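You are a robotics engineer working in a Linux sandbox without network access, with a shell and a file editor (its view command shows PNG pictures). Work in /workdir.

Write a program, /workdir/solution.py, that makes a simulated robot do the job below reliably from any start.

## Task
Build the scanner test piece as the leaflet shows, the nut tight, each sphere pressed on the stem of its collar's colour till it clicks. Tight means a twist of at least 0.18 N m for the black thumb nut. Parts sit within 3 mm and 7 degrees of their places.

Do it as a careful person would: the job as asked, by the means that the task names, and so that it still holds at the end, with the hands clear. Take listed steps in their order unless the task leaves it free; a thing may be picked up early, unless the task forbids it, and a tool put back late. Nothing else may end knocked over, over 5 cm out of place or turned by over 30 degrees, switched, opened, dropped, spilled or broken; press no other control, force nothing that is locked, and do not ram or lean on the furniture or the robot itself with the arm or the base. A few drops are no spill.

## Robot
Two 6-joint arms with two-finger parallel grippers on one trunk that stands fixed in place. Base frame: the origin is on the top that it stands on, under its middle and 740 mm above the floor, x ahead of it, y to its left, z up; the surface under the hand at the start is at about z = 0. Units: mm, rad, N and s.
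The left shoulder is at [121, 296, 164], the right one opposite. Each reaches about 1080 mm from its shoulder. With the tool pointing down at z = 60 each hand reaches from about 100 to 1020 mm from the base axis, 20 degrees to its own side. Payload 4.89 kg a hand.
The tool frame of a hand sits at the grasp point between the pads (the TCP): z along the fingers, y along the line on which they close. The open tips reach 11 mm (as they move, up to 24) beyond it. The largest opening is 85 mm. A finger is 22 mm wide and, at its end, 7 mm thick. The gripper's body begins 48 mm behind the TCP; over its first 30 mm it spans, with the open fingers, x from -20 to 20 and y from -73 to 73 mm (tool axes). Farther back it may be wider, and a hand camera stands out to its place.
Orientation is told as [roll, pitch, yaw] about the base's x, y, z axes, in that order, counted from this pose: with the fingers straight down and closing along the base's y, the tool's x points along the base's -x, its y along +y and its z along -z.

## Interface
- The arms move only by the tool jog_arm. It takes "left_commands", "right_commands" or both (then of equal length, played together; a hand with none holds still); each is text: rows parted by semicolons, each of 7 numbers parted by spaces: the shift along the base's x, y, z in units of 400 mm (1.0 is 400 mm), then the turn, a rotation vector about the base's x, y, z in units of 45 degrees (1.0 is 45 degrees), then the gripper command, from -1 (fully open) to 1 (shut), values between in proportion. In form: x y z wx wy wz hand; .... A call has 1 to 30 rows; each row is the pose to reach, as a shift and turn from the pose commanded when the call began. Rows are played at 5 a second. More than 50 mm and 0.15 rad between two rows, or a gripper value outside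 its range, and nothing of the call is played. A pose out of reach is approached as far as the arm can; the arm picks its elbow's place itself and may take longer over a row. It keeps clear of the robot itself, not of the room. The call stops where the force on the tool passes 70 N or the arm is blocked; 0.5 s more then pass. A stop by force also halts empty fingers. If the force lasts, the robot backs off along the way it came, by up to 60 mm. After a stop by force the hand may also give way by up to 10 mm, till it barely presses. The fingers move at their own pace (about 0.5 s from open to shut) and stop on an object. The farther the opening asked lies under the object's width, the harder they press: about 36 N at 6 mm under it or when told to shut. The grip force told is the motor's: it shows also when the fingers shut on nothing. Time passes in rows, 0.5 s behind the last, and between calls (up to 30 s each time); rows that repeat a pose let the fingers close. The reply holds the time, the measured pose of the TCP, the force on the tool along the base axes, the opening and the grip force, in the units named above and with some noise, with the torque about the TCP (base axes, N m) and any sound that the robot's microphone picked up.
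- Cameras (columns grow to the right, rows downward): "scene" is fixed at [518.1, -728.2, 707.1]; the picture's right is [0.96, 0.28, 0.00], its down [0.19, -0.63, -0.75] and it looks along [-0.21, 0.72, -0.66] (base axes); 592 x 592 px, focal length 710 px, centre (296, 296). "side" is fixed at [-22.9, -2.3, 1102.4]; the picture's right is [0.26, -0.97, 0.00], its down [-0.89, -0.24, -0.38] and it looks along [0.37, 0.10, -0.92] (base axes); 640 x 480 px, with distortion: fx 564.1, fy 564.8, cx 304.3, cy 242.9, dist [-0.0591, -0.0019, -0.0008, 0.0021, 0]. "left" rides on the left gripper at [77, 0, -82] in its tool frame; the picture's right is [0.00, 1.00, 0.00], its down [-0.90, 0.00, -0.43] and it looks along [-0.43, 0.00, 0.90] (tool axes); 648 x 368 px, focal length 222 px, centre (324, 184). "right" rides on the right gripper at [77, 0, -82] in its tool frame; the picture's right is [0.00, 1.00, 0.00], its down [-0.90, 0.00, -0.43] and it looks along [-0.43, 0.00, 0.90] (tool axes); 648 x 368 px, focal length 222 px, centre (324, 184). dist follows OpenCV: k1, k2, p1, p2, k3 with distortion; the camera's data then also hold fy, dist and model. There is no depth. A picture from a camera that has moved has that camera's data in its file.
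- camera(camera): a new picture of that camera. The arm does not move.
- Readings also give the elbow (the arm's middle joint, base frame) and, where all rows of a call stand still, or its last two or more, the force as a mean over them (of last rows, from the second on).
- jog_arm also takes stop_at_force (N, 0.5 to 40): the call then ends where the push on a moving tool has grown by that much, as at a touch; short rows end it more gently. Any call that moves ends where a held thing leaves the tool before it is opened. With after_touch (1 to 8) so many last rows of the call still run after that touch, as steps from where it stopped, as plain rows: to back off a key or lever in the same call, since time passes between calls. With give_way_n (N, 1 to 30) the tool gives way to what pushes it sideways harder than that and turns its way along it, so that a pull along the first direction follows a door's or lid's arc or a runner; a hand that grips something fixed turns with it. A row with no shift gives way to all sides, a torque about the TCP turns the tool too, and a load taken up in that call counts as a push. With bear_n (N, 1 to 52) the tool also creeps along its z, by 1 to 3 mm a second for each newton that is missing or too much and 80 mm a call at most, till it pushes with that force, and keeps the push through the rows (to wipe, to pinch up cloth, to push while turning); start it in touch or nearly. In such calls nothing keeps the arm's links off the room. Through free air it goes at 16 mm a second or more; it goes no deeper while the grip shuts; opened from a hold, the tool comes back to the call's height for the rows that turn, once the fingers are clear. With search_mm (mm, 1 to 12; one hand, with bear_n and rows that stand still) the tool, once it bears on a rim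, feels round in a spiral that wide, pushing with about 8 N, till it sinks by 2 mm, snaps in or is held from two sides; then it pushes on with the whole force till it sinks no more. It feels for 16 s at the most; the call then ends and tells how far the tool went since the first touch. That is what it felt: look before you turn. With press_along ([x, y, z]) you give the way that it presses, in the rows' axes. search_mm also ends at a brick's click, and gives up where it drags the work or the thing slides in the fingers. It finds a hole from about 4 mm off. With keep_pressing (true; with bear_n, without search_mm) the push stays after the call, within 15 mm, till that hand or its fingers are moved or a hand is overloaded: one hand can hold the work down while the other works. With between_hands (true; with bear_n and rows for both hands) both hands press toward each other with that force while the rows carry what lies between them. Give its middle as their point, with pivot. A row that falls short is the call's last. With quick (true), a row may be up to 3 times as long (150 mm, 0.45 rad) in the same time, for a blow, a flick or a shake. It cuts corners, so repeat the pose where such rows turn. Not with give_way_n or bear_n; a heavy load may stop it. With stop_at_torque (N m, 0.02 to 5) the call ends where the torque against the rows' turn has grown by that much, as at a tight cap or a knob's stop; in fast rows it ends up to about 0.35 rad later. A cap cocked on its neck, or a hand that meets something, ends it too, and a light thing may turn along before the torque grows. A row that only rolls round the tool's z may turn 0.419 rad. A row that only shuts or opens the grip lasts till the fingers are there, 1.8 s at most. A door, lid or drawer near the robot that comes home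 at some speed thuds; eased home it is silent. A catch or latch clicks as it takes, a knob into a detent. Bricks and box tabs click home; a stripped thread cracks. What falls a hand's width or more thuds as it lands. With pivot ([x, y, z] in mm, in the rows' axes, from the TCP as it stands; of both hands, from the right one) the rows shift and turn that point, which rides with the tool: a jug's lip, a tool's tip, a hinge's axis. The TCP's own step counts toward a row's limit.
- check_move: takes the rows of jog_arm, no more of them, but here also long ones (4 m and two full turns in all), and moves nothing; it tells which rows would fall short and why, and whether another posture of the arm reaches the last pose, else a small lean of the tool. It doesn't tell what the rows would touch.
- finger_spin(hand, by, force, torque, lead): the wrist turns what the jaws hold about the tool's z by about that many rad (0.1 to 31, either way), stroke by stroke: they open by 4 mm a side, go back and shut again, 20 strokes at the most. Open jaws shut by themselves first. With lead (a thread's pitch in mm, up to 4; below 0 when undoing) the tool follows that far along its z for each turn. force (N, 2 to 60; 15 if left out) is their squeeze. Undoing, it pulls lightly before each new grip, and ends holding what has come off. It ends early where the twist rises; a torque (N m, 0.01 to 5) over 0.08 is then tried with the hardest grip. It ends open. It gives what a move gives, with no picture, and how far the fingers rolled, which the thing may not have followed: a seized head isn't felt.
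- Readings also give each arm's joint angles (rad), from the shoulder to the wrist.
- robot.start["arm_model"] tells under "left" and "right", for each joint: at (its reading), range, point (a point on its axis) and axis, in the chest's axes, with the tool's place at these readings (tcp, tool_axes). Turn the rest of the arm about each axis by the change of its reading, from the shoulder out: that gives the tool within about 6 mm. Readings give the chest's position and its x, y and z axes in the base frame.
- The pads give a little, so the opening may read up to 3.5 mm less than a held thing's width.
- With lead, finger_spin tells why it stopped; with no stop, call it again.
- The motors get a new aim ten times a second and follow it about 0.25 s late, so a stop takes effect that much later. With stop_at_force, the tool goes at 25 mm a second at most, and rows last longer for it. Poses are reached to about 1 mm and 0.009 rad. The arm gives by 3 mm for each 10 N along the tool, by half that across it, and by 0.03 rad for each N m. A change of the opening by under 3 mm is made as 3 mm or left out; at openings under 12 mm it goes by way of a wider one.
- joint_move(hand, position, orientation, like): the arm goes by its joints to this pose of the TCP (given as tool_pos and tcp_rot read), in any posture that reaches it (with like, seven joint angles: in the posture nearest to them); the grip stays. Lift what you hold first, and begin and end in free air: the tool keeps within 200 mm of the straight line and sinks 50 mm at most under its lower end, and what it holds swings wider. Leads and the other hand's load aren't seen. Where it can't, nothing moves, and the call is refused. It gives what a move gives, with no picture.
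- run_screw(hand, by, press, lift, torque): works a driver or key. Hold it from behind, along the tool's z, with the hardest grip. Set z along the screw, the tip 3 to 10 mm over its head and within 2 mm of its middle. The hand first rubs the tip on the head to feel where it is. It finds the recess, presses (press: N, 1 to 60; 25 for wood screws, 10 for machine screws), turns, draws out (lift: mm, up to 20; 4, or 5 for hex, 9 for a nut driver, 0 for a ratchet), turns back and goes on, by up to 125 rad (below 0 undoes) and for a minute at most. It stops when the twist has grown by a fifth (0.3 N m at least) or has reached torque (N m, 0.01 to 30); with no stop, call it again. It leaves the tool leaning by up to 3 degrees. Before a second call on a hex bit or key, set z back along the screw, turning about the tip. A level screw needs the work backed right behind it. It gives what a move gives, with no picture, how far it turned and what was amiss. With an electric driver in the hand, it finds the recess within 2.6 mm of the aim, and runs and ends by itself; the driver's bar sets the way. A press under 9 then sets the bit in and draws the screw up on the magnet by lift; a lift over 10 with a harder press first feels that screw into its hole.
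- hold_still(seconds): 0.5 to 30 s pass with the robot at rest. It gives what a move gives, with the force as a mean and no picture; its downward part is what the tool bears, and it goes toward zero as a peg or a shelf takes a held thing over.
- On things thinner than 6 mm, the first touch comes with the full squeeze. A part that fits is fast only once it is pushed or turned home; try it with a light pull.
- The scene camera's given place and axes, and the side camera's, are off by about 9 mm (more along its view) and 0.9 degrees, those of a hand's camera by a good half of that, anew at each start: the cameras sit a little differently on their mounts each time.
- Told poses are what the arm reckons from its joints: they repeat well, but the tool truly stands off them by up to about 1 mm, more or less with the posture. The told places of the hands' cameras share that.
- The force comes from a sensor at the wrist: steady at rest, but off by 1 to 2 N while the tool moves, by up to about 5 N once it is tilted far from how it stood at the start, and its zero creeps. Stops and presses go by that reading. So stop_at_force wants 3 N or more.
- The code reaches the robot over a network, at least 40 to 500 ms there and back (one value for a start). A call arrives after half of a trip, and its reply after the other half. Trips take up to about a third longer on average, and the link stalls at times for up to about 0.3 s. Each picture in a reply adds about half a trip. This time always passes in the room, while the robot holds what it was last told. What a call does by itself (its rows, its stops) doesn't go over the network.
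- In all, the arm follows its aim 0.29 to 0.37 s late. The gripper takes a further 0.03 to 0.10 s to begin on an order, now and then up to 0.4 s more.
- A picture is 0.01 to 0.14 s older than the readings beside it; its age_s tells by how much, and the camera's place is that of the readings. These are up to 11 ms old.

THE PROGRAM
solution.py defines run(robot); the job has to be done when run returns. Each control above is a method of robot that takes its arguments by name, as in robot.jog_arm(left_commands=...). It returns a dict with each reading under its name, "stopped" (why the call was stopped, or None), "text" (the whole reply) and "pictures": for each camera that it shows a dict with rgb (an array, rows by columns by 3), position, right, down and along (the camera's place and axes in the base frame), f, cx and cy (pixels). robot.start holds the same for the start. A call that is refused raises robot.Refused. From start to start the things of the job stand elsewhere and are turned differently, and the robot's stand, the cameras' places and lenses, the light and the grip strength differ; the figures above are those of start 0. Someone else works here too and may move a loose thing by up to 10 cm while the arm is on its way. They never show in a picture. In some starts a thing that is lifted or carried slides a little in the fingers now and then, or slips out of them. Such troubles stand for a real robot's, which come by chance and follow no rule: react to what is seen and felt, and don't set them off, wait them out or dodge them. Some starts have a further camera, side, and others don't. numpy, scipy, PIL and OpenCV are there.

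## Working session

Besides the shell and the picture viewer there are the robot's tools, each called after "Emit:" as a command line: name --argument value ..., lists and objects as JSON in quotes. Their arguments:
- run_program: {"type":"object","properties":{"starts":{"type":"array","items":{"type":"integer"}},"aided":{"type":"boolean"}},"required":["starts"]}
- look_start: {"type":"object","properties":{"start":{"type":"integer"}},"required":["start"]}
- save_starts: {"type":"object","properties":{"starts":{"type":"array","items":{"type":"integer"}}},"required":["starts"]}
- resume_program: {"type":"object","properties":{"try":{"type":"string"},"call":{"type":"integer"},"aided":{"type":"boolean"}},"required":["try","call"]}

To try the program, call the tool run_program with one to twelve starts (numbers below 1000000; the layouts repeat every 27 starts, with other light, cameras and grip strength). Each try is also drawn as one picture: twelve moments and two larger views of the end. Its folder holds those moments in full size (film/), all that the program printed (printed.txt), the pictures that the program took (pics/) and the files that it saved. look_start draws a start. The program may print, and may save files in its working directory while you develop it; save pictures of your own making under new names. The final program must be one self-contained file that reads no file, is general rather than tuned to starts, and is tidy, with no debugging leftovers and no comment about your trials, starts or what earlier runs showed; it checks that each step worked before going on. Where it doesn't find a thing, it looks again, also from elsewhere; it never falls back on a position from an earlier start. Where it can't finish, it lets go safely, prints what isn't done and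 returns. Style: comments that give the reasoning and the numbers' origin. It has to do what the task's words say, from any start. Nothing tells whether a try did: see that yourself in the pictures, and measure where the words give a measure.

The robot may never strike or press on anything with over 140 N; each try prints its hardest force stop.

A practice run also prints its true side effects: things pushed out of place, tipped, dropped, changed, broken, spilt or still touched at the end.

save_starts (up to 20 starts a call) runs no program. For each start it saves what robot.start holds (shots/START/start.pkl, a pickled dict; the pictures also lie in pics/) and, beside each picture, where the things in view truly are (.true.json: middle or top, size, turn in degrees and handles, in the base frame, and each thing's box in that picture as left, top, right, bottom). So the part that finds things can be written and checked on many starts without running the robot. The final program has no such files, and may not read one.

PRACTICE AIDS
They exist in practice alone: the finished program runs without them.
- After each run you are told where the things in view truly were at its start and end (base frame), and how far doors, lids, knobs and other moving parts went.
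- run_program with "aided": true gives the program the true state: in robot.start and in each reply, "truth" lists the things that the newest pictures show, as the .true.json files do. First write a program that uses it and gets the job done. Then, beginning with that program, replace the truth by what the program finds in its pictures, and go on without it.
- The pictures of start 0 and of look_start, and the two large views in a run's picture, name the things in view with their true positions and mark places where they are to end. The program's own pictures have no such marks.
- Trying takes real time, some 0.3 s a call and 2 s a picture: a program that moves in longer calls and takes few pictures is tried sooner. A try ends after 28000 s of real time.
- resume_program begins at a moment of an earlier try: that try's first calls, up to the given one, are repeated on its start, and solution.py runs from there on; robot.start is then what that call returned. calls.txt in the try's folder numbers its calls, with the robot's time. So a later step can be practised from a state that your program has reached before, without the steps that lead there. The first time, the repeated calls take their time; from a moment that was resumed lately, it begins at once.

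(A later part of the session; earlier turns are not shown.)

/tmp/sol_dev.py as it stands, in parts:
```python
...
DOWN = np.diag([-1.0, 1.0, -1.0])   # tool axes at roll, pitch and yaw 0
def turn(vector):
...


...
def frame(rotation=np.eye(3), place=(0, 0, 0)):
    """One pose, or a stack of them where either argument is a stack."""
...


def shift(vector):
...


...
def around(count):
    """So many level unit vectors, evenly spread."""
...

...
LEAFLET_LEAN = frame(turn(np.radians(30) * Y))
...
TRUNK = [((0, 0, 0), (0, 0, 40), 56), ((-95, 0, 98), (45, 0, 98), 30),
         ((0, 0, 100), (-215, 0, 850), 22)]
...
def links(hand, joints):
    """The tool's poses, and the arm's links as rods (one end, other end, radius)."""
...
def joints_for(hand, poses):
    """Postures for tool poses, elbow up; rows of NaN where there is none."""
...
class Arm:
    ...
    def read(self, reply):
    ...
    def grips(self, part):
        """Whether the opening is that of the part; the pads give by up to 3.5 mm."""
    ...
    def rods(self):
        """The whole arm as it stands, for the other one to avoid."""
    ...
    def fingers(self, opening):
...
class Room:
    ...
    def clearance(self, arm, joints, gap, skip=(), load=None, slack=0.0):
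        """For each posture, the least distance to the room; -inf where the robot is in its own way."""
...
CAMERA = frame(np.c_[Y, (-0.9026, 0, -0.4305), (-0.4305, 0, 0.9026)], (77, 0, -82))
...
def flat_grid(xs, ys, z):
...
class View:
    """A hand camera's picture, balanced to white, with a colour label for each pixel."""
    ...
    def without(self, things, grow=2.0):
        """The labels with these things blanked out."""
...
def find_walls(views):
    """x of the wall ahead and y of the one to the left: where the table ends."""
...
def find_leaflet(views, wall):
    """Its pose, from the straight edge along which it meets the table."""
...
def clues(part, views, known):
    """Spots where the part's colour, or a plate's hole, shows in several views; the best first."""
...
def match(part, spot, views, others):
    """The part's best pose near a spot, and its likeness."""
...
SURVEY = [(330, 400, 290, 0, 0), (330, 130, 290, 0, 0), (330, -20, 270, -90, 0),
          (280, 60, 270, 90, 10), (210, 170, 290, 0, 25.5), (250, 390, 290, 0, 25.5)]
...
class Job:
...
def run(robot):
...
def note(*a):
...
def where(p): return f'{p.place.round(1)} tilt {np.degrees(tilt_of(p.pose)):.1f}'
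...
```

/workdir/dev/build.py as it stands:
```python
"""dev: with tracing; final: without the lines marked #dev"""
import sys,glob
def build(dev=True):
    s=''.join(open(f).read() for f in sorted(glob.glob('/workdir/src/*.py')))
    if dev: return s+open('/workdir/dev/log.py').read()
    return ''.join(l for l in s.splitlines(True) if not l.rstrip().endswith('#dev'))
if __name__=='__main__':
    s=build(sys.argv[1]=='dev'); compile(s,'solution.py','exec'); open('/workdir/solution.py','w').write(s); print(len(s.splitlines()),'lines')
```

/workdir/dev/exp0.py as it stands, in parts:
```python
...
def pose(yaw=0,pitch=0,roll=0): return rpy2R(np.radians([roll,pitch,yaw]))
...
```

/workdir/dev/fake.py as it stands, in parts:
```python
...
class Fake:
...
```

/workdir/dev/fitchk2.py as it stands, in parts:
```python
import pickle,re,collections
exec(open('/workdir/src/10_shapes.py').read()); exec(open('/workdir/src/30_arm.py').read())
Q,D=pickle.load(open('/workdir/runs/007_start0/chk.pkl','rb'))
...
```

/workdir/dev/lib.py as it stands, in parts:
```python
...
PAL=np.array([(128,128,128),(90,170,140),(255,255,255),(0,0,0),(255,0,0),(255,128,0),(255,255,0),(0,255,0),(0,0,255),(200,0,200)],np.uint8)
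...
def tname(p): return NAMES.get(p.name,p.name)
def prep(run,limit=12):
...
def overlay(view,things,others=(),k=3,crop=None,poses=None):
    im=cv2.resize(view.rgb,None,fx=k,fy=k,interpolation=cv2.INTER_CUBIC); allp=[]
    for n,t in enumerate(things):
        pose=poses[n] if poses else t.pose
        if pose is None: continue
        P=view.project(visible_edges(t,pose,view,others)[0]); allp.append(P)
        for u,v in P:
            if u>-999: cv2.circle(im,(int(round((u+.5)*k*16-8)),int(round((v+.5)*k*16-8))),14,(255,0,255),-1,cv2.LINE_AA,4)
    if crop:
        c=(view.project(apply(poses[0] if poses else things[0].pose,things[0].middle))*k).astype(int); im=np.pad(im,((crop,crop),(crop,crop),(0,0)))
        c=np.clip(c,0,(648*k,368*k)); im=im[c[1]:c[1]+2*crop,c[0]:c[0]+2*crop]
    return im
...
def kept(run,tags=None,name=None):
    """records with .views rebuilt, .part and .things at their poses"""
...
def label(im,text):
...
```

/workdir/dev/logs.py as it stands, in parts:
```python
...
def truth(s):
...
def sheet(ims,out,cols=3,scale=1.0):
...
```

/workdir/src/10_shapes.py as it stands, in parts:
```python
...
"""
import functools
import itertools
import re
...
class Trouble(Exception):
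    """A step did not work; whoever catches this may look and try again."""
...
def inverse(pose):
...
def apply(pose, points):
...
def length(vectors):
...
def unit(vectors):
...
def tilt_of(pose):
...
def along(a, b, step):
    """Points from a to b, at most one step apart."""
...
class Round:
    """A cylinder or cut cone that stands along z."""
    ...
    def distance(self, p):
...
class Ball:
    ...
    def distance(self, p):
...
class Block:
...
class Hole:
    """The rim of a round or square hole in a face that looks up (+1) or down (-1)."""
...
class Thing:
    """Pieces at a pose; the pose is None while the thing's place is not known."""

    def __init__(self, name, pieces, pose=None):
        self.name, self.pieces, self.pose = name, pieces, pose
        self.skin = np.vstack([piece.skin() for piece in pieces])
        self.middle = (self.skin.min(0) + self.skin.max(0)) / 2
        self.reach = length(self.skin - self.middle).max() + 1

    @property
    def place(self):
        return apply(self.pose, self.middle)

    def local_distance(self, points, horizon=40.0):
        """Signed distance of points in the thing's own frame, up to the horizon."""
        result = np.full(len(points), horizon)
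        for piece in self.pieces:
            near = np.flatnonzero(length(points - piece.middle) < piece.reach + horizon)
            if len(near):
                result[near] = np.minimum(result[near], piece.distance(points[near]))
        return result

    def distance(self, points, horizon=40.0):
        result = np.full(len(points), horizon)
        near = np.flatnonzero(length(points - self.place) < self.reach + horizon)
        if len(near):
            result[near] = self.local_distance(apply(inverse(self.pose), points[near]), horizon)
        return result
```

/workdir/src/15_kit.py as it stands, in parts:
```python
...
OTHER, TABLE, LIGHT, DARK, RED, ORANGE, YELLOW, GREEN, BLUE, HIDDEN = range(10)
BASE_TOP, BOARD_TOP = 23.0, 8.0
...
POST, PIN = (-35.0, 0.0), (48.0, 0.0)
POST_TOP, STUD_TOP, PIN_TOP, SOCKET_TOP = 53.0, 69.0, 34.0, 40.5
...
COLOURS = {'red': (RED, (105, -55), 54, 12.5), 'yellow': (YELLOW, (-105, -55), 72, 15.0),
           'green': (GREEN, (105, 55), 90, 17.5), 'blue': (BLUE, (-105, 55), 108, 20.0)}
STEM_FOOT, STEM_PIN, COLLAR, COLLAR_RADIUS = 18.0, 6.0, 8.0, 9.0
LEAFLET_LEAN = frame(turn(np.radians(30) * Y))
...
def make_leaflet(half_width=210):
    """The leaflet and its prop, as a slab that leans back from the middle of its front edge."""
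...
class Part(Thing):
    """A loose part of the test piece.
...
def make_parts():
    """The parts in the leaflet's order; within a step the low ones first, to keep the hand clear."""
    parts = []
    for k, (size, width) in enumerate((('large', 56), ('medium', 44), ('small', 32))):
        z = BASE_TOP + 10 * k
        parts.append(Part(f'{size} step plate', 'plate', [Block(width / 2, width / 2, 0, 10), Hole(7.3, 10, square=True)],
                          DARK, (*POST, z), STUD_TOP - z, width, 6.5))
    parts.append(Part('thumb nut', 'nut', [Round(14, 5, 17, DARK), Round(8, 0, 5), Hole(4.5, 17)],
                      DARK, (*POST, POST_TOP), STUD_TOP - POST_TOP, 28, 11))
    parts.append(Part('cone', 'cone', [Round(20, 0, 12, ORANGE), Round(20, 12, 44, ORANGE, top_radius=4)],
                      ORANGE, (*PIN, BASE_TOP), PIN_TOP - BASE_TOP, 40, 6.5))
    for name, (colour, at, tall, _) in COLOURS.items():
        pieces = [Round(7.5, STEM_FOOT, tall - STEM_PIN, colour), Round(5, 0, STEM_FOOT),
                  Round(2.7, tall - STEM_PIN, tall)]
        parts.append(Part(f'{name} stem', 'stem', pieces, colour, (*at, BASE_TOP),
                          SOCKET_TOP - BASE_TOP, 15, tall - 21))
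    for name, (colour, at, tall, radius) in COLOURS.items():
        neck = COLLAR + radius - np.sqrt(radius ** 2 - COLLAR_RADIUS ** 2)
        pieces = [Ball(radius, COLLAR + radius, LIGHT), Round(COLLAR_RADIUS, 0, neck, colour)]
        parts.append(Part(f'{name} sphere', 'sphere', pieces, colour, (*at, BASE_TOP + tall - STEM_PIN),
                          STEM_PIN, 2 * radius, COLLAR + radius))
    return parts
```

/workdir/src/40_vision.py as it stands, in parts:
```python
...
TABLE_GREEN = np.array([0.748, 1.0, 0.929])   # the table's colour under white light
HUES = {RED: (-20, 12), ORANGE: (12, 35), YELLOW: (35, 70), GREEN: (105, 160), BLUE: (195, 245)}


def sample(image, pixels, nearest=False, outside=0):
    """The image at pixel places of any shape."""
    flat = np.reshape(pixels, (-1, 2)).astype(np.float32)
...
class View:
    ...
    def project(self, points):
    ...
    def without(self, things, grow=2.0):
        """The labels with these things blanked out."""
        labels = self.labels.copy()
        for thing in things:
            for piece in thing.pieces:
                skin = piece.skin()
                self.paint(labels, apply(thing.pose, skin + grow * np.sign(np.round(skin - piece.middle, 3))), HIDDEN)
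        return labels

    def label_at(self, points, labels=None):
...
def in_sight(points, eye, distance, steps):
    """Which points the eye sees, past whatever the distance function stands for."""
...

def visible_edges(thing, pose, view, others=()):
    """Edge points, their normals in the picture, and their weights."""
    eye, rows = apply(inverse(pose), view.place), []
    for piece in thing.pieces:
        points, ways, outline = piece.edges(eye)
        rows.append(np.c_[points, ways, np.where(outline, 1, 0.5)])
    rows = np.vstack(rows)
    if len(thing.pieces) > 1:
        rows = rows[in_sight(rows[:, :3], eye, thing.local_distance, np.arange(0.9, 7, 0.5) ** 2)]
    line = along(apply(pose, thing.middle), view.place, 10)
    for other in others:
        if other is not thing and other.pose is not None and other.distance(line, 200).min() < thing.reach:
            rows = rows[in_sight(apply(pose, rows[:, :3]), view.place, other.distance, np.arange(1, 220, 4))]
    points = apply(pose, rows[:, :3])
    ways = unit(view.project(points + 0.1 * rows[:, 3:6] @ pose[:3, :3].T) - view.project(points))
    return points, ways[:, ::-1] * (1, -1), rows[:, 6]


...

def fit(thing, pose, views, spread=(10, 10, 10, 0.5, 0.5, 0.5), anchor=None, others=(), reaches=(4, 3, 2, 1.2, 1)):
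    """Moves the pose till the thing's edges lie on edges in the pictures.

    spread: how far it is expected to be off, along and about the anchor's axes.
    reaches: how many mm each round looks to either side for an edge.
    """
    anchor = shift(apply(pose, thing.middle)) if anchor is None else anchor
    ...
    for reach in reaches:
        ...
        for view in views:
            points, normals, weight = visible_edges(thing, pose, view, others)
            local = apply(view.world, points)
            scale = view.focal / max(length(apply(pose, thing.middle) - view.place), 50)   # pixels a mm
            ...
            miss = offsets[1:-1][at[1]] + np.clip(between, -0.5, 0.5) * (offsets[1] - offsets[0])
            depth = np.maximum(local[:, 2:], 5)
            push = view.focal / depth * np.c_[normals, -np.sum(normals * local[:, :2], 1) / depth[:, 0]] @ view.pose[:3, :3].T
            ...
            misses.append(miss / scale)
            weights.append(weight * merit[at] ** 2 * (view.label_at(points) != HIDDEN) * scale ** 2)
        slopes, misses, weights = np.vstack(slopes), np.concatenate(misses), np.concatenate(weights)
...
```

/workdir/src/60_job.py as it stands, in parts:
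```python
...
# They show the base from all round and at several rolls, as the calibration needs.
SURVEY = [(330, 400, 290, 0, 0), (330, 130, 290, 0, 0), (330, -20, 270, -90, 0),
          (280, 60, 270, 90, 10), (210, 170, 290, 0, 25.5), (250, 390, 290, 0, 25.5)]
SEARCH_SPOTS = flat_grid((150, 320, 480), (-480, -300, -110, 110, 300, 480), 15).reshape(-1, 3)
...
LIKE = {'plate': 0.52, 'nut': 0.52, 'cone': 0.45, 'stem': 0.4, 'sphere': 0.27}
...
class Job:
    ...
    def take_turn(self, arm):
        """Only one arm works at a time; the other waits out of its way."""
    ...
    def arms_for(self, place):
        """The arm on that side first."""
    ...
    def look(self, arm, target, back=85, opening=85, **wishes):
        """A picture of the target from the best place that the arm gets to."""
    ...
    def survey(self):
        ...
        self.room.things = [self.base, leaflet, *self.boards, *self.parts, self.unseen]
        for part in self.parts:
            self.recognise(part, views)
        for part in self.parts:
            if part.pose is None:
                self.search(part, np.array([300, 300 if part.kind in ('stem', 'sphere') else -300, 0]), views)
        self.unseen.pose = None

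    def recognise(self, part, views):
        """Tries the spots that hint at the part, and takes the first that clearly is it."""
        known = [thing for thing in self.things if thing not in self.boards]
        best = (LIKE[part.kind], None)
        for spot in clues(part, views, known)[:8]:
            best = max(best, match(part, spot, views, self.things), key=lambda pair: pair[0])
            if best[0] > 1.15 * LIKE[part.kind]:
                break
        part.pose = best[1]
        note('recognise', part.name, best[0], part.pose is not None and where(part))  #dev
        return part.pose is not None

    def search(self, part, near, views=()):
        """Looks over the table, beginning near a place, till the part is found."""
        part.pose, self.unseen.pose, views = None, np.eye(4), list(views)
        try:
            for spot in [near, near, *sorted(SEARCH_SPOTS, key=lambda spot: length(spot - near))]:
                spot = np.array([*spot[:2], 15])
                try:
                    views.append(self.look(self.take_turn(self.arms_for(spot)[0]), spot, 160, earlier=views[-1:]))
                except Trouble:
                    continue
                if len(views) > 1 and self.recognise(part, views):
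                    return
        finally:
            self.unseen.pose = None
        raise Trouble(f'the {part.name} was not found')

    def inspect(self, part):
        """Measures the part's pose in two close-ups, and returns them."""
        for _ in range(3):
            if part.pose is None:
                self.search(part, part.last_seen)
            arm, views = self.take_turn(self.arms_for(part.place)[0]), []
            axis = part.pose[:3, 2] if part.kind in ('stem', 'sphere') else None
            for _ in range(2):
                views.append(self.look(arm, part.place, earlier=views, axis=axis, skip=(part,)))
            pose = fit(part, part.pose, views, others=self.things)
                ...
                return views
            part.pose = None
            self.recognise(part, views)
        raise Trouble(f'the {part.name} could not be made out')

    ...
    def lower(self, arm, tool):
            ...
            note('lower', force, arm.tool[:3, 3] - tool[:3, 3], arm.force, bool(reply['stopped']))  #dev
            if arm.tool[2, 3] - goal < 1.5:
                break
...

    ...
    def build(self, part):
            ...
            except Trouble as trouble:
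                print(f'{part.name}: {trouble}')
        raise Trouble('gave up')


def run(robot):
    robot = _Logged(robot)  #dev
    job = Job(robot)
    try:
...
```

View /workdir/v/a.png

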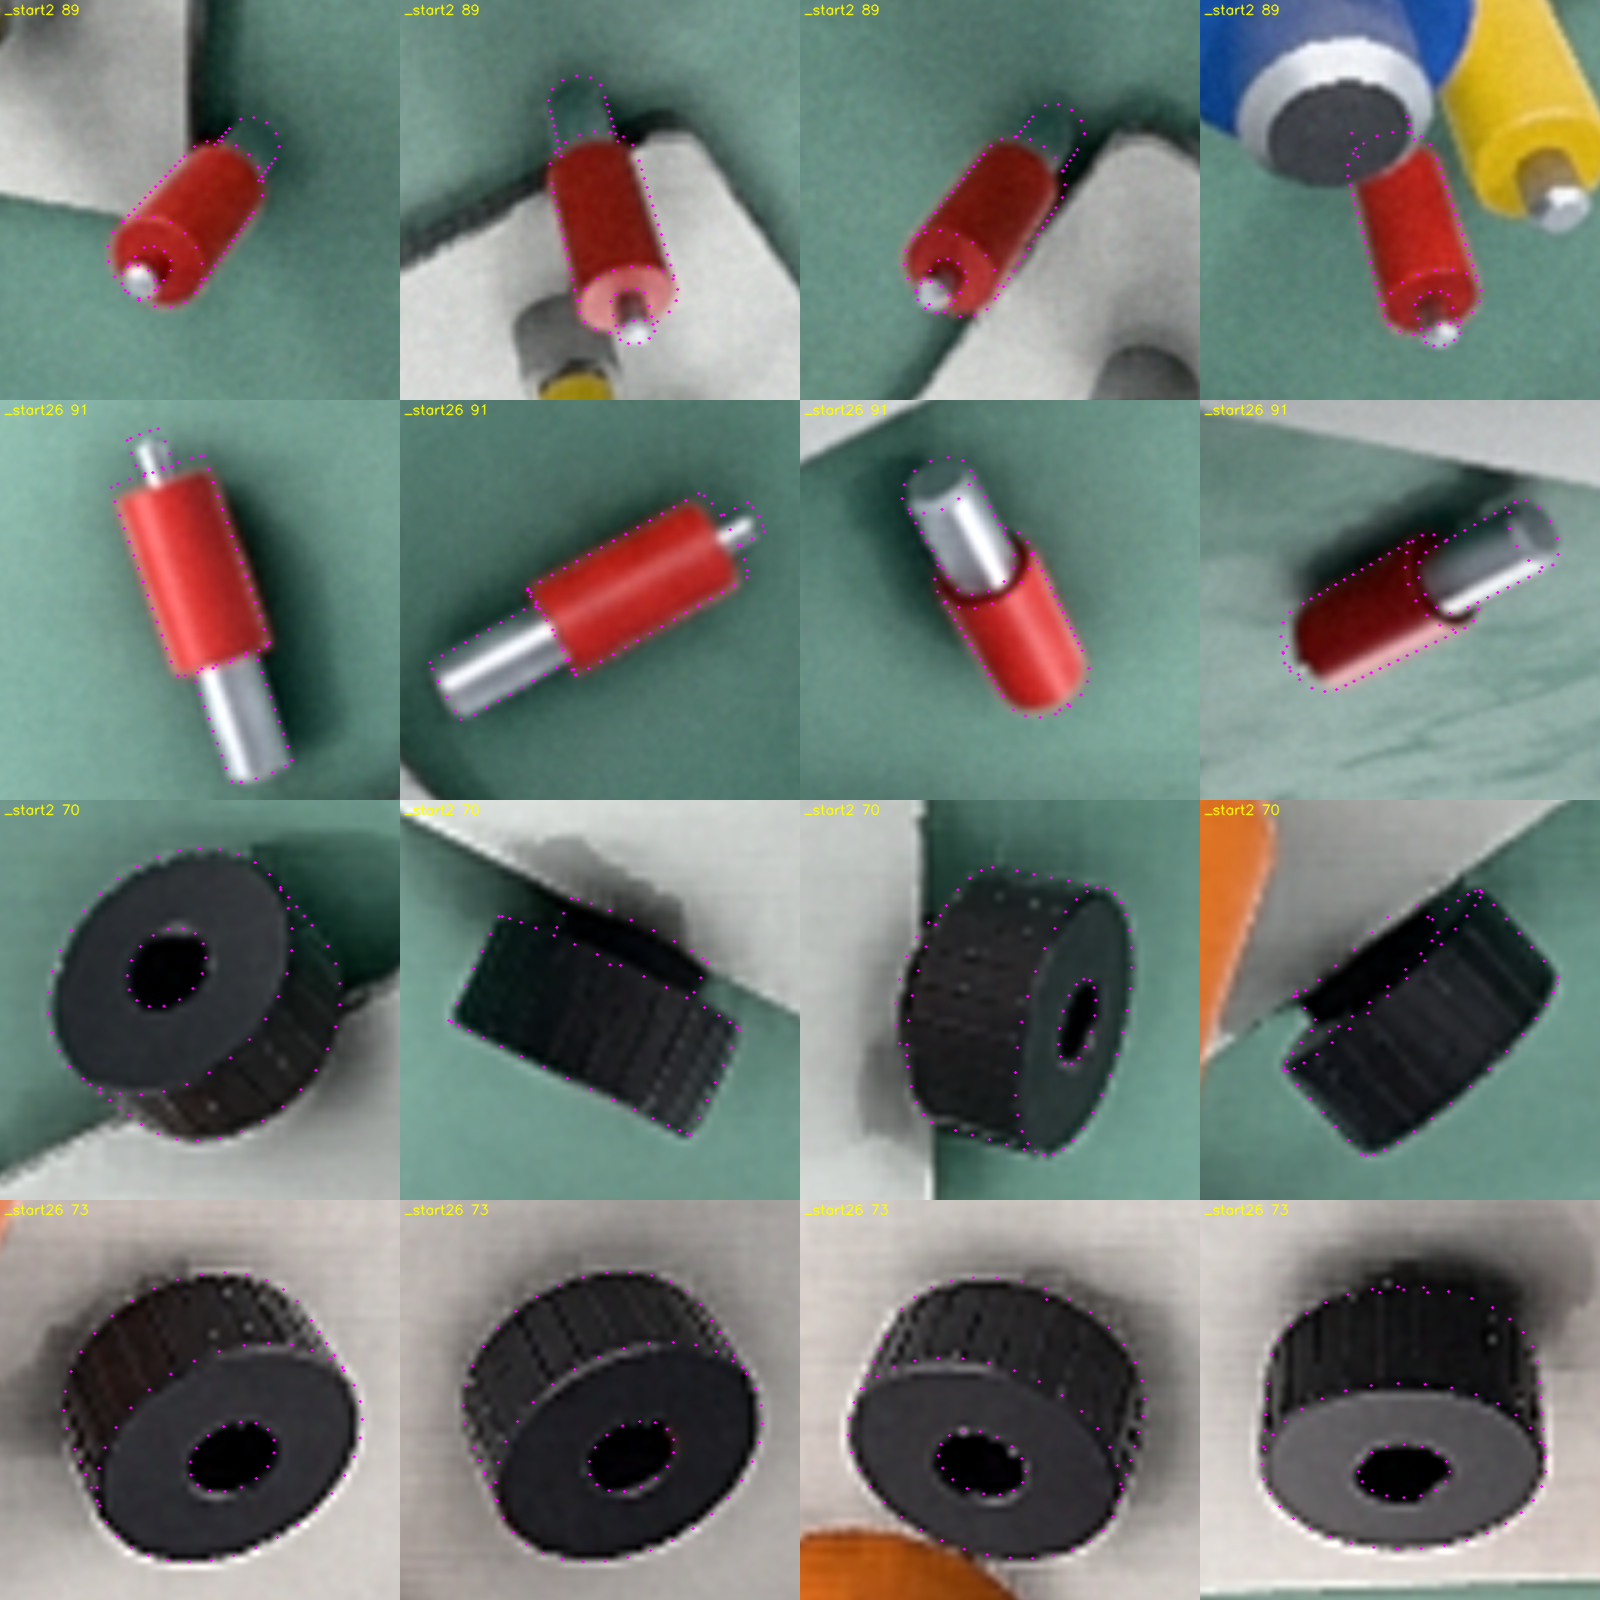

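```bash
cd /workdir; python3 - <<'E'
p='/workdir/src/40_vision.py'; s=open(p).read()
old=s[s.index("def visible_edges"):s.index("def fit(")]
new='''class Edges:
    """The edges that a thing at a pose shows in a view: points, their normals in the picture, weights."""

    def __init__(self, thing, pose, view, others=()):
        eye, rows = apply(inverse(pose), view.place), []
        for piece in thing.pieces:
            points, ways, outline = piece.edges(eye)
            rows.append(np.c_[points, ways, np.where(outline, 1, 0.5)])
        rows = np.vstack(rows)
        if len(thing.pieces) > 1:
            rows = rows[in_sight(rows[:, :3], eye, thing.local_distance, np.arange(0.9, 7, 0.5) ** 2)]
        line = along(apply(pose, thing.middle), view.place, 10)
        for other in others:
            if other is not thing and other.distance(line, 200).min() < thing.reach:
                rows = rows[in_sight(apply(pose, rows[:, :3]), view.place, other.distance, np.arange(1, 220, 4))]
        self.view, self.points, self.weights = view, apply(pose, rows[:, :3]), rows[:, 6]
        ways = unit(view.project(self.points + 0.1 * rows[:, 3:6] @ pose[:3, :3].T) - view.project(self.points))
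        self.normals = ways[:, ::-1] * (1, -1)
        # To either side of each edge, is the thing's own colour due?
        across = 1.6 * self.normals @ view.pose[:3, :2].T
        self.sides = np.stack([self.points + across, self.points - across])
        self.due = coloured(thing, eye, apply(inverse(pose), self.sides.reshape(-1, 3))).reshape(2, -1)
        self.tints = np.outer(self.due[0] * 1.0 - self.due[1], TINTS.get(thing.colour, (0, 0, 0))).astype(np.float32)

    def contrast(self, pixels):
        """How sharply the picture changes across each edge, less its change along it.

        Where the thing's colour ends, only that colour counts, so that shadows do not mislead.
        """
        right, down = (sample(slope, pixels) for slope in self.view.slopes)
        u, v = self.normals.T[..., None].astype(np.float32)
        across, lengthwise = right * u + down * v, right * v - down * u
        tinted = np.sum(across * self.tints, -1) - np.abs(np.sum(lengthwise * self.tints, -1))
        return np.maximum(np.where(self.tints.any(1), 2 * tinted, length(across) - length(lengthwise)), 0)


def coloured(thing, eye, points):
    """Whether the eye first meets a piece of the thing's own colour on its way to each point."""
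    depth, own = np.full(len(points), np.inf), np.zeros(len(points), bool)
    if thing.colour in TINTS:
        probes = (points[:, None] + unit(points - eye)[:, None] * np.arange(-30, 31, 1.5)[:, None]).reshape(-1, 3)
        for piece in thing.pieces:
            if not isinstance(piece, Hole):
                inside = piece.distance(probes).reshape(len(points), 41) < 0
                first = np.where(inside.any(1), np.argmax(inside, 1), np.inf)
                own, depth = np.where(first < depth, piece.colour == thing.colour, own), np.minimum(first, depth)
    return own


def sureness(strength):
    """From 0 to 1. Grain makes about 2 grey levels a pixel, a faint edge about 8."""
    return strength / (strength + 8)


def likeness(part, pose, views, others=(), offsets=np.zeros((1, 3))):
    """From 0 to 1, how well the pictures show the part at this pose, for each offset from it."""
    edge, edge_count, agreed, disputed = np.zeros((4, len(offsets)))
    for view in views:
        edges = Edges(part, pose, view, others)
        points = edges.points + offsets[:, None]
        seen = edges.weights * (view.label_at(points) != HIDDEN)
        edge += np.sum(seen * sureness(edges.contrast(view.project(points))), 1)
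        edge_count += seen.sum(1)
        labels = view.label_at(edges.sides + offsets[:, None, None])
        agreed += np.sum(edges.due & (labels == part.colour), (1, 2))
        disputed += np.sum((edges.due != (labels == part.colour)) & (labels != HIDDEN), (1, 2))
    colour = (agreed + 2) / (agreed + disputed / 2 + 4) if part.colour else 1
    return edge / (edge_count + 8) * colour


'''
s=s.replace(old,new)
old=s[s.index("            points, normals, weight = visible_edges(thing, pose, view, others)\n"):s.index("            depth = np.maximum(local[:, 2:], 5)")]
new='''            edges = Edges(thing, pose, view, others)
            points, normals, local = edges.points, edges.normals, apply(view.world, edges.points)
            scale = view.focal / max(length(apply(pose, thing.middle) - view.place), 50)   # pixels a mm
            window = max(reach * scale, 1.5) + 0.5
            offsets = along(-window, window, 0.5)
            profile = edges.contrast(view.project(points) + offsets[:, None, None] * normals).T
            left, middle, right = profile[:, :-2], profile[:, 1:-1], profile[:, 2:]
            merit = sureness(middle) * (middle > left) * (middle >= right) * np.exp(-0.7 * (offsets[1:-1] / window) ** 2)
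            at = np.arange(len(points)), np.argmax(merit, 1)
            between = (left[at] - right[at]) / (2 * np.minimum(left[at] - 2 * middle[at] + right[at], -1e-6))
            miss = offsets[1:-1][at[1]] + np.clip(between, -0.5, 0.5) * (offsets[1] - offsets[0])
'''
s=s.replace(old,new).replace("weights.append(weight * merit","weights.append(edges.weights * merit")
s=s.replace('''BLUE: (195, 245)}
''','''BLUE: (195, 245)}
# The mix of red, green and blue that sets each colour off from grey and from the table.
TINTS = {RED: (1, -0.5, -0.5), ORANGE: (1, -0.2, -0.8), YELLOW: (0.6, 0.4, -1), GREEN: (-0.2, 1, -0.8),
         BLUE: (-0.2, -0.8, 1), DARK: (-0.2, -0.4, -0.3)}
''')
open(p,'w').write(s)
p='/workdir/src/10_shapes.py'; s=open(p).read()
s=s.replace('''is not known."""

    def __init__(self, name, pieces, pose=None):''','''is not known."""
    colour = None

    def __init__(self, name, pieces, pose=None):''')
open(p,'w').write(s)
p='/workdir/src/15_kit.py'; s=open(p).read()
s=s.replace("""                          DARK, (*POST, z), STUD_TOP - z""","""                          None, (*POST, z), STUD_TOP - z""")
s=s.replace("Round(8, 0, 5), Hole(4.5, 17)","Round(8, 0, 5, DARK), Hole(4.5, 17)")
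open(p,'w').write(s)
p='/workdir/dev/lib.py'; s=open(p).read()
s=s.replace("visible_edges(t,pose,view,others)[0]","Edges(t,pose,view,others).points")
open(p,'w').write(s)
E
cat > dev/dims.py <<'E'
from lib import *
R=kept('012_start2')+kept('012_start26')
def model(p,d):
    c=p.colour
    if p.kind=='plate': return [Block(p.width/2+d['w'],p.width/2+d['w'],0,d['h']),Hole(d['hole'],d['h'],square=True)]
    if p.kind=='nut': return [Round(d['r'],d['hub'],d['h'],c),Round(d['rh'],0,d['hub'],c),Hole(d['hole'],d['h'])]
    if p.kind=='cone': return [Round(d['r'],0,d['band'],c),Round(d['r2'],d['band'],d['h'],c,top_radius=d['tip'])]
    name=p.name.split()[0]; _,_,tall,rad=COLOURS[name]
    if p.kind=='stem': return [Round(d['r'],d['foot'],tall-d['pin'],c),Round(d['rf'],0,d['foot']),Round(d['rp'],tall-d['pin'],tall+d['t'])]
    return [Ball(rad+d['dr'],d['z']+rad),Round(d['rc'],0,d['len'],c)]
D={'plate':dict(w=0,h=10,hole=7.3),'nut':dict(r=14,hub=5,h=17,rh=8,hole=4.5),'cone':dict(r=20,r2=20,band=12,h=44,tip=4),
   'stem':dict(r=7.5,foot=18,pin=7,rf=5,rp=2.5,t=0),'sphere':dict(dr=0,z=8,rc=9.5,len=9)}
def mk(r,d):
    p=r.part; q=Part(p.name,p.kind,model(p,d),p.colour,(0,0),0,p.width,0); q.pose=p.pose; return q
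def score(r,q):
    t=n=0
    for v in r.views:
        e=Edges(q,q.pose,v,[x for x in r.things if x is not r.part]); w=e.weights*(v.label_at(e.points)!=HIDDEN)
        c=e.contrast(v.project(e.points)); t+=np.sum(w*np.sqrt(c)); n+=w.sum()
    return t/n
for kind in sys.argv[1:]:
    rs=[r for r in R if r.part.kind==kind and not(kind=='cone' and '26' not in r.run)]; d=D[kind]
    if kind=='cone': rs+=kept('011_start0',['inspect'],'cone')[1:]
    for it in range(3):
        for r in rs: r.part.pose=fit(mk(r,d),r.part.pose,r.views,others=[x for x in r.things if x is not r.part])
        for k in d:
            ds=np.arange(-1.2,1.21,0.2) if it==0 else np.arange(-.5,.51,.1); sc=[np.mean([score(r,mk(r,{**d,k:d[k]+x})) for r in rs]) for x in ds]
            d[k]=round(d[k]+ds[np.argmax(sc)],2)
        print(kind,{k:float(v) for k,v in d.items()},round(max(sc),3))
    for r in rs:
        q=mk(r,d); T=truth(int(r.run.split('start')[1]))[tname(r.part)]
        print('  ',r.part.name,(q.place-T['centre']).round(1),'tilt',round(np.degrees(tilt_of(q.pose)),1),T['tilt'],'low',round(apply(q.pose,q.skin)[:,2].min(),1))
E
(python3 dev/dims.py plate nut cone sphere > /tmp/d1.txt 2>&1 & python3 dev/dims.py stem > /tmp/d2.txt 2>&1; wait); cat /tmp/d1.txt /tmp/d2.txt
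```

```text
plate {'w': -0.0, 'h': 10.0, 'hole': 6.3} 4.819
plate {'w': -0.1, 'h': 9.6, 'hole': 6.3} 5.01
plate {'w': -0.1, 'h': 9.5, 'hole': 6.3} 5.035
   large step plate [0.6 0.  0.4] tilt 0.2 0 low 8.5
   medium step plate [ 0.9 -0.4  0.6] tilt 0.4 0 low 8.6
   small step plate [ 0.9 -0.2  0.3] tilt 0.2 0 low 8.5
   large step plate [-0.1 -0.2 -0.1] tilt 0.6 0 low 7.8
   medium step plate [ 0.2 -0.5  0.2] tilt 0.4 0 low 8.3
   small step plate [ 0.7 -0.1 -0.1] tilt 1.6 0 low 7.7
nut {'r': 13.8, 'hub': 4.4, 'h': 17.0, 'rh': 7.0, 'hole': 4.1} 5.981
nut {'r': 13.8, 'hub': 4.4, 'h': 17.0, 'rh': 7.1, 'hole': 4.2} 6.002
nut {'r': 13.8, 'hub': 4.4, 'h': 17.0, 'rh': 7.1, 'hole': 4.2} 6.0
   thumb nut [0.9 0.5 0.5] tilt 40.0 41 low 0.5
   thumb nut [ 0.4 -0.6 -0.8] tilt 0.2 0 low 7.7
cone {'r': 19.8, 'r2': 20.0, 'band': 12.0, 'h': 43.8, 'tip': 4.4} 7.494
cone {'r': 19.8, 'r2': 20.0, 'band': 12.1, 'h': 43.7, 'tip': 4.4} 7.535
cone {'r': 19.8, 'r2': 20.0, 'band': 12.1, 'h': 43.7, 'tip': 4.4} 7.533
   cone [ 0.2 -0.2  0.7] tilt 0.5 0 low 8.7
   cone [-0.   0.1  0.5] tilt 16.6 17 low 0.9
sphere {'dr': -0.0, 'z': 7.6, 'rc': 8.9, 'len': 9.8} 5.252
sphere {'dr': -0.0, 'z': 7.6, 'rc': 9.0, 'len': 9.6} 5.277
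sphere {'dr': -0.0, 'z': 7.6, 'rc': 9.0, 'len': 9.5} 5.294
   red sphere [-0.4 -0.2  0.3] tilt 79.6 81 low 8.6
   yellow sphere [-0.8  0.2  0.5] tilt 75.7 75 low 9.2
   green sphere [-0.4 -0.4  0.8] tilt 68.9 70 low 0.9
   blue sphere [-0.4 -0.1  0.3] tilt 0.9 0 low 8.4
   red sphere [-0.3  0.2 -0.1] tilt 80.0 81 low 0.2
   yellow sphere [ 0.4 -0.   0.4] tilt 73.8 75 low 8.5
   green sphere [0.2 0.3 0.4] tilt 68.2 70 low 8.1
   blue sphere [1.3 1.1 0.9] tilt 35.3 0 low 8.4
stem {'r': 7.1, 'foot': 18.2, 'pin': 6.6, 'rf': 4.6, 'rp': 2.7, 't': -0.6} 5.789
stem {'r': 7.1, 'foot': 18.7, 'pin': 7.0, 'rf': 4.6, 'rp': 3.0, 't': -1.1} 5.869
stem {'r': 7.1, 'foot': 18.3, 'pin': 7.4, 'rf': 4.6, 'rp': 3.0, 't': -1.0} 5.893
   red stem [-0.4 -0.2 -0.4] tilt 0.8 0 low -0.0
   yellow stem [-0.5 -0.  -0.3] tilt 0.2 0 low 8.2
   green stem [-0.5 -0.  -0.3] tilt 0.0 0 low 8.2
   blue stem [-0.3 -0.2 -0. ] tilt 0.3 0 low 8.4
   red stem [ 0.5 -0.2  0.2] tilt 90.7 90 low 0.9
   yellow stem [-0.  -0.5 -0.7] tilt 0.1 0 low 7.8
   green stem [-0.2 -0.1 -0.6] tilt 0.4 0 low 7.9
   blue stem [-0.6 -0.5 -0.3] tilt 0.3 0 low 8.2
```

```bash
cd /workdir; python3 - <<'E'
p='/workdir/src/15_kit.py'; s=open(p).read()
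s=s.replace("Hole(7.3, 10, square=True)","Hole(6.3, 10, square=True)")
s=s.replace("[Round(14, 5, 17, DARK), Round(8, 0, 5, DARK), Hole(4.5, 17)]","[Round(13.8, 4.5, 17, DARK), Round(7.5, 0, 4.5, DARK), Hole(4.2, 17)]")
s=s.replace("top_radius=4)","top_radius=4.4)").replace("PIN_TOP - BASE_TOP, 40, 6.5)","PIN_TOP - BASE_TOP, 40, 8.5)")
s=s.replace("STEM_FOOT, STEM_PIN, COLLAR, COLLAR_RADIUS = 18.0, 6.0, 8.0, 9.0","STEM_FOOT, STEM_PIN = 18.2, 7.3")
s=s.replace("""        pieces = [Round(7.5, STEM_FOOT, tall - STEM_PIN, colour), Round(5, 0, STEM_FOOT),
                  Round(2.7, tall - STEM_PIN, tall)]""","""        pieces = [Round(7.2, STEM_FOOT, tall - STEM_PIN, colour), Round(4.7, 0, STEM_FOOT),
                  Round(2.6, tall - STEM_PIN, tall - 0.5)]""")
old=s[s.index("        neck = COLLAR"):s.index("    return parts")]
s=s.replace(old,"""        pieces = [Ball(radius, 7.7 + radius), Round(9, 0, 9.5, colour)]
        parts.append(Part(f'{name} sphere', 'sphere', pieces, colour, (*at, BASE_TOP + tall - STEM_PIN),
                          STEM_PIN, 2 * radius, 7.7 + radius))
""")
open(p,'w').write(s)
E
cat > dev/t10.py <<'E'
from lib import *
rng=np.random.default_rng(0)
for run in sys.argv[1:]:
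  T=truth(int(run.split('start')[1]))
  for r in kept(run,['inspect']):
    p=r.part; tr=T[tname(p)]; o=[]; t=time.time()
    for pair in ((0,1),(1,2),(2,3)):
        V=[r.views[k] for k in pair]
        sc,pose=match(p,apply(p.pose,p.marked.middle)+rng.normal(0,2,3),V,r.things)
        o.append(f"{sc:.2f} {length(apply(pose,p.middle)-tr['centre']):.1f} {np.degrees(tilt_of(pose))-tr['tilt']:5.1f}")
    print(f'{p.name:18s}',' | '.join(o),round((time.time()-t)/3,1))
E
(python3 dev/t10.py 012_start2 > /tmp/d1.txt 2>&1 & python3 dev/t10.py 012_start26 > /tmp/d2.txt 2>&1; wait); cat /tmp/d1.txt /tmp/d2.txt
cat > dev/t11.py <<'E'
from lib import *
arms,V,base=prep('012_start5',None)
p=make_parts()[3]; leaf=make_leaflet(); leaf.pose=find_leaflet(V[:12],find_walls(V[:12])[0])
print(len(V)); 
for VV in (V[:12],V):
    sp=clues(p,VV,[base,leaf]); print(np.array(sp[:8])[:,:2].tolist())
    print(match(p,np.array([485,-365,17.]),VV,[base,leaf])[0])
sheet([label(v.rgb.copy(),str(k)) for k,v in enumerate(V) if k in (6,11,12,13)]+[PAL[v.without([base,leaf])] for k,v in enumerate(V) if k in (6,13)],'/workdir/v/a.png',cols=2)
E
python3 dev/t11.py
```

```text
large step plate   0.62 1.0   0.3 | 0.69 0.6   0.1 | 0.63 0.5   0.2 0.2
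medium step plate  0.70 1.2   0.3 | 0.67 0.9   0.4 | 0.65 1.3   0.3 0.2
small step plate   0.55 1.1   1.9 | 0.62 0.5   0.2 | 0.71 1.0   0.2 0.2
thumb nut          0.56 1.4  -0.4 | 0.49 1.2  -1.4 | 0.52 1.1  -0.6 0.4
cone               0.05 24.4 120.6 | 0.04 27.4 123.6 | 0.18 16.3   1.1 0.4
red stem           0.53 0.5   1.6 | 0.52 0.7   1.2 | 0.56 0.6   1.1 0.4
yellow stem        0.73 0.7   0.4 | 0.71 0.3   0.2 | 0.74 0.5   0.8 0.5
green stem         0.59 0.7   0.3 | 0.66 0.4   0.4 | 0.65 0.5   0.4 0.6
blue stem          0.72 0.4   0.3 | 0.70 0.5   0.1 | 0.65 0.7   0.1 0.7
red sphere         0.71 0.5  -1.5 | 0.65 0.6  -2.0 | 0.66 0.7  -0.1 0.7
yellow sphere      0.58 1.2   2.0 | 0.58 1.0   0.8 | 0.50 0.9   0.9 0.7
green sphere       0.57 1.0  -2.9 | 0.57 1.2  -1.1 | 0.58 1.0  -0.4 0.7
blue sphere        0.45 0.5   1.9 | 0.43 0.6   0.6 | 0.42 0.5   0.7 0.7
large step plate   0.59 0.3   0.4 | 0.69 0.1   0.3 | 0.72 0.2   0.1 0.2
medium step plate  0.64 0.7   0.5 | 0.61 0.3   0.2 | 0.54 0.4   0.2 0.2
small step plate   0.58 0.9   1.5 | 0.59 0.7   1.3 | 0.61 0.8   0.2 0.2
thumb nut          0.74 1.2   0.3 | 0.72 1.1   1.0 | 0.67 0.8   1.0 0.4
cone               0.74 1.1   0.4 | 0.75 1.1   0.3 | 0.76 0.8   0.3 0.4
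red stem           0.74 0.5   1.3 | 0.69 0.2   1.4 | 0.49 0.6   0.6 0.4
yellow stem        0.70 0.7   0.7 | 0.71 0.6   0.5 | 0.69 0.6   0.7 0.5
green stem         0.63 0.2   0.5 | 0.63 0.1   0.4 | 0.63 0.3   0.6 0.6
blue stem          0.69 0.9   0.1 | 0.70 0.7   0.4 | 0.72 0.5   0.2 0.7
red sphere         0.69 0.4  -0.7 | 0.74 0.4  -1.2 | 0.72 0.8   1.9 0.6
yellow sphere      0.58 0.6  -0.4 | 0.60 0.3  -0.1 | 0.66 0.6  -0.5 0.7
green sphere       0.54 0.5  -2.2 | 0.51 0.8   0.1 | 0.63 0.6  -0.4 0.7
blue sphere        0.40 0.8   1.3 | 0.45 0.5   1.0 | 0.48 0.5   0.7 0.7
18
[[45.0, 17.5], [127.5, 400.0], [127.5, -397.5], [482.5, -357.5], [90.0, -367.5], [92.5, -367.5], [87.5, -365.0], [90.0, -365.0]]
0.42787926601952975
[[45.0, 17.5], [122.5, 392.5], [85.0, 367.5], [72.5, -350.0], [127.5, -397.5], [482.5, -357.5], [130.0, 442.5], [732.5, 322.5]]
0.42787926601952975
```

View /workdir/v/a.png

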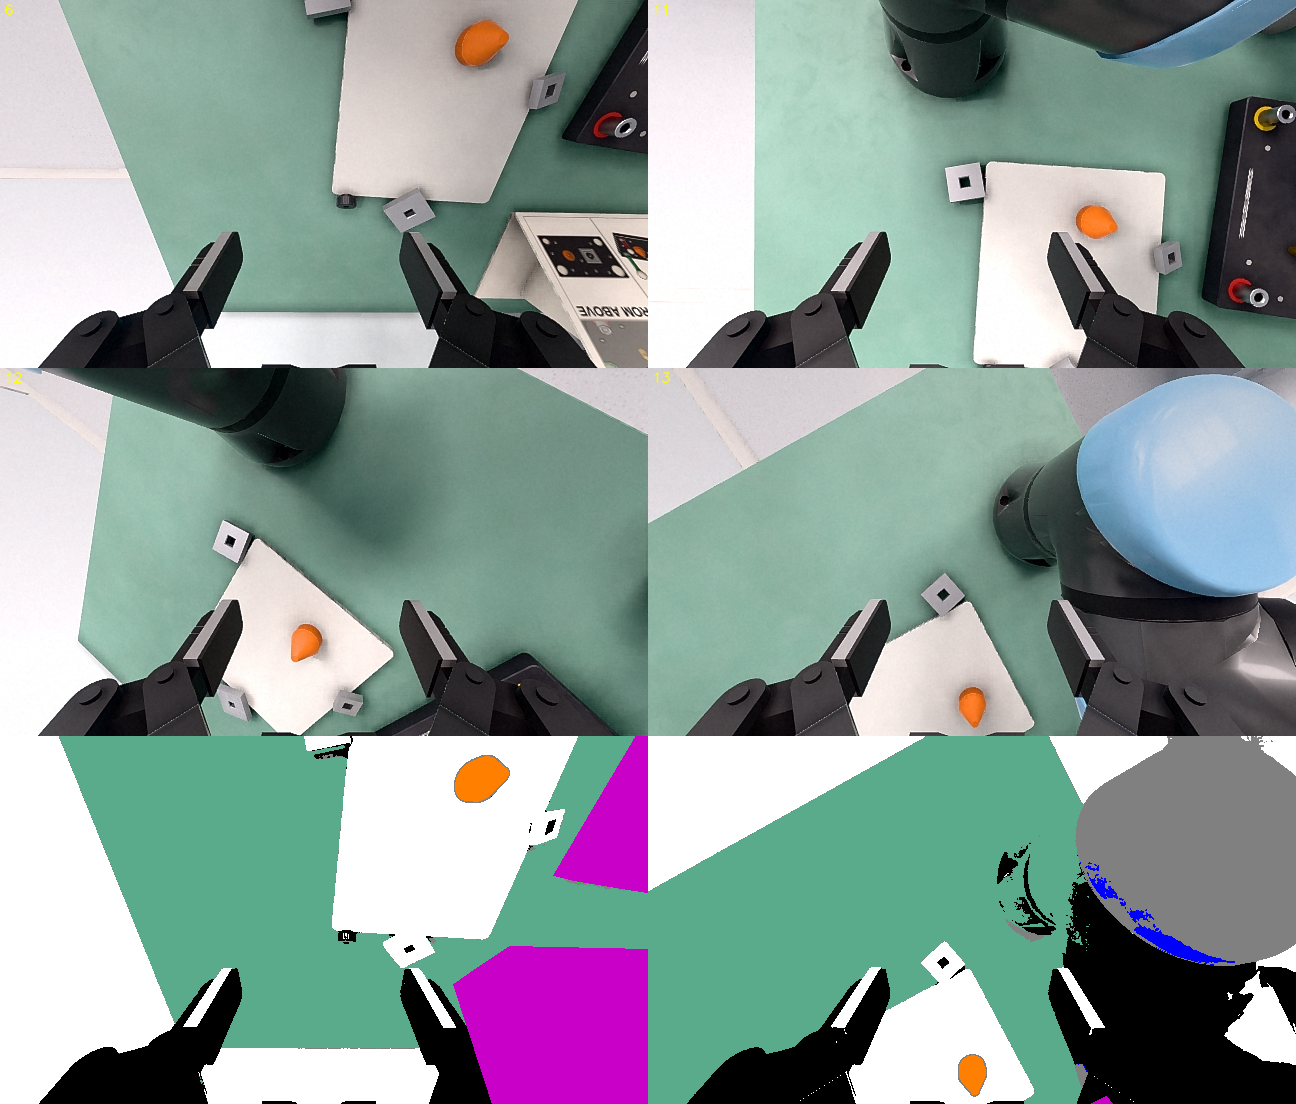

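```bash
cd /workdir; cat > dev/cover.py <<'E'
from lib import *
from fake import Fake
rb=Fake(S,0); job=Job(rb); room=job.room
leaflet = make_leaflet(360); leaflet.pose = shift(425 * X) @ LEAFLET_LEAN
room.walls, room.things = np.array([645.0, 580.0]), [leaflet, job.unseen]
arm=job.arms['left']; o=job.arms['right']; o.joints=joints_for('right',frame(DOWN,(340,-430,300)))[0]
grid=flat_grid(np.arange(130,561,15),np.arange(60,561,15),15).reshape(-1,3)
grid=grid[length(grid[:,:2]-(60,420))>120]
def cov(st):
    x,y,z,yaw,pitch=st; R=turn(np.radians(yaw)*Z)@turn(np.radians(pitch)*Y)@DOWN; T=frame(R,(x,y,z)-R@CAMERA[:3,3]); q=joints_for('left',T)
    if not room.clearance(arm,q,85)[0]>19: return None
    arm.tool=T; arm.gap=85.
    v=View(arm,dict(rgb=np.zeros((368,648,3),np.uint8),f=222,cx=324,cy=184),links('left',q[0])[1][:5]+o.rods()+TRUNK)
    ok=np.all([v.label_at(grid+d)!=HIDDEN for d in 18*around(4)],0); r=length(grid-v.place)
    return ok*np.clip((520-r)/200,0,1)
C={}
for st in itertools.product((200,260,330,400,450),(150,250,350,450),(280,),(-135,-90,-45,0,45,90,135),(0,25)):
    c=cov(st)
    if c is not None: C[st]=c
print(len(C))
tot=sum(cov(s) for s in SURVEY)
f=lambda t:np.mean(np.exp(-1.5*t))
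print(f(tot),np.percentile(tot,[0,2,10,50]))
for k in range(3):
    b=min(C,key=lambda s:f(tot+C[s])); tot=tot+C[b]; print(b,f(tot),np.percentile(tot,[0,2,10,50]),grid[np.argmin(tot)])
# swap the last two for better ones
tot=sum(cov(s) for s in SURVEY[:4]); ch=[]
for k in range(3):
    b=min(C,key=lambda s:f(tot+C[s])); tot=tot+C[b]; ch.append(b)
for it in range(2):
  for k in range(3):
    tot=tot-C[ch[k]]; ch[k]=min(C,key=lambda s:f(tot+C[s])); tot=tot+C[ch[k]]
print(ch,f(tot),np.percentile(tot,[0,2,10,50]),grid[np.argmin(tot)])
E
python3 dev/cover.py
```

```text
157
0.08483556342757033 [0.   0.01 1.11 2.33]
(330, 350, 280, 45, 0) 0.032214400345933 [0.6  0.92 1.86 2.7 ] [550. 555.  15.]
(400, 350, 280, -45, 25) 0.01434116418909521 [1.2  1.61 2.24 3.43] [550. 405.  15.]
(330, 250, 280, 45, 0) 0.007672219667582678 [1.56 1.92 2.68 3.92] [130. 195.  15.]
[(330, 350, 280, -45, 25), (400, 450, 280, -135, 0), (400, 250, 280, 135, 0)] 0.023132401908624405 [0.81 1.12 2.   3.15] [130. 555.  15.]
```

```bash
cd /workdir; python3 - <<'E'
p='/workdir/src/40_vision.py'; s=open(p).read()
s=s.replace('''        """The labels with these things blanked out."""
        labels = self.labels.copy()
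''','''        """The labels with the robot and these things blanked out."""
        labels = np.where(self.sight < 1e4, HIDDEN, self.labels).astype(np.uint8)
''')
open(p,'w').write(s)
p='/workdir/src/60_job.py'; s=open(p).read()
s=s.replace('''SURVEY = [(330, 400, 290, 0, 0), (330, 130, 290, 0, 0), (330, -20, 270, -90, 0),
          (280, 60, 270, 90, 10), (210, 170, 290, 0, 25.5), (250, 390, 290, 0, 25.5)]''','''SURVEY = [(330, 400, 290, 0, 0), (330, 350, 280, 45, 0), (330, 130, 290, 0, 0), (330, -20, 270, -90, 0),
          (280, 60, 270, 90, 10), (210, 170, 290, 0, 25), (250, 390, 290, 0, 25), (400, 350, 280, -45, 25)]''')
old=s[s.index("    def recognise"):s.index("    def inspect")]
new='''    def recognise(self, part, views):
        """Tries the spots that hint at the part, and takes the first that clearly is it.

        Returns the places of doubtful matches, the likeliest first.
        """
        part.pose, matches = None, []
        for spot in clues(part, views, [thing for thing in self.things if thing not in self.boards])[:8]:
            matches.append(match(part, spot, views, self.things))
            if matches[-1][0] > 1.15 * LIKE[part.kind]:
                break
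        matches.sort(key=lambda pair: -pair[0])
        if matches and matches[0][0] > LIKE[part.kind]:
            part.pose = matches[0][1]
        note('recognise', part.name, np.round([m[0] for m in matches], 2), part.pose is not None and where(part))  #dev
        return [apply(pose, part.middle) for score, pose in matches if score > 0.5 * LIKE[part.kind]]

    def search(self, part, views=()):
        """Looks over the table till the part is found, first where it was and at what might be it."""
        near, views, visited = part.last_seen, list(views), []
        spots = [near, near, *sorted(SEARCH_SPOTS, key=lambda spot: length(spot - near))]
        part.pose, self.unseen.pose = None, np.eye(4)
        try:
            doubtful = self.recognise(part, views) if views else []
            while part.pose is None:
                doubtful = [spot for spot in doubtful if sum(length(spot - other) < 30 for other in visited) < 2]
                if not (doubtful or spots) or len(visited) > 30:
                    raise Trouble(f'the {part.name} was not found')
                spot = np.array([*(doubtful or spots).pop(0)[:2], 15])
                visited.append(spot)
                with contextlib.suppress(Trouble):
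                    views.append(self.look(self.take_turn(self.arms_for(spot)[0]), spot, 150,
                                           earlier=views[-1:], skip=(self.unseen,)))
                    doubtful = self.recognise(part, views)
        finally:
            self.unseen.pose = None

'''
s=s.replace(old,new)
s=s.replace("""        for part in self.parts:
            if part.pose is None:
                self.search(part, np.array([300, 300 if part.kind in ('stem', 'sphere') else -300, 0]), views)
""","""        for part in self.parts:
            part.last_seen = self.boards[part.kind in ('stem', 'sphere')].place
            if part.pose is None:
                self.search(part, views)
""")
s=s.replace("self.search(part, part.last_seen)","self.search(part)")
s=s.replace("""            part.pose = None
            self.recognise(part, views)
        raise""","""            self.search(part, views)
        raise""")
s=s.replace("if arm.tool[2, 3] - goal < 1.5:","if arm.tool[2, 3] - goal < 2.5:")
s=s.replace("""                print(f'{part.name}: {trouble}')
""","""                print(f'{part.name}: {trouble}')
                note('TROUBLE', trouble)  #dev
                for arm in self.arms.values():
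                    if arm.load and not arm.grips(part):
                        part.last_seen, part.pose, arm.load = arm.tool[:3, 3], None, None
                        arm.fingers(85)
""")
open(p,'w').write(s)
p='/workdir/src/10_shapes.py'; s=open(p).read()
s=s.replace("import functools\n","import contextlib\nimport functools\n")
open(p,'w').write(s)
E
python3 dev/build.py dev
```

```text
1566 lines
```

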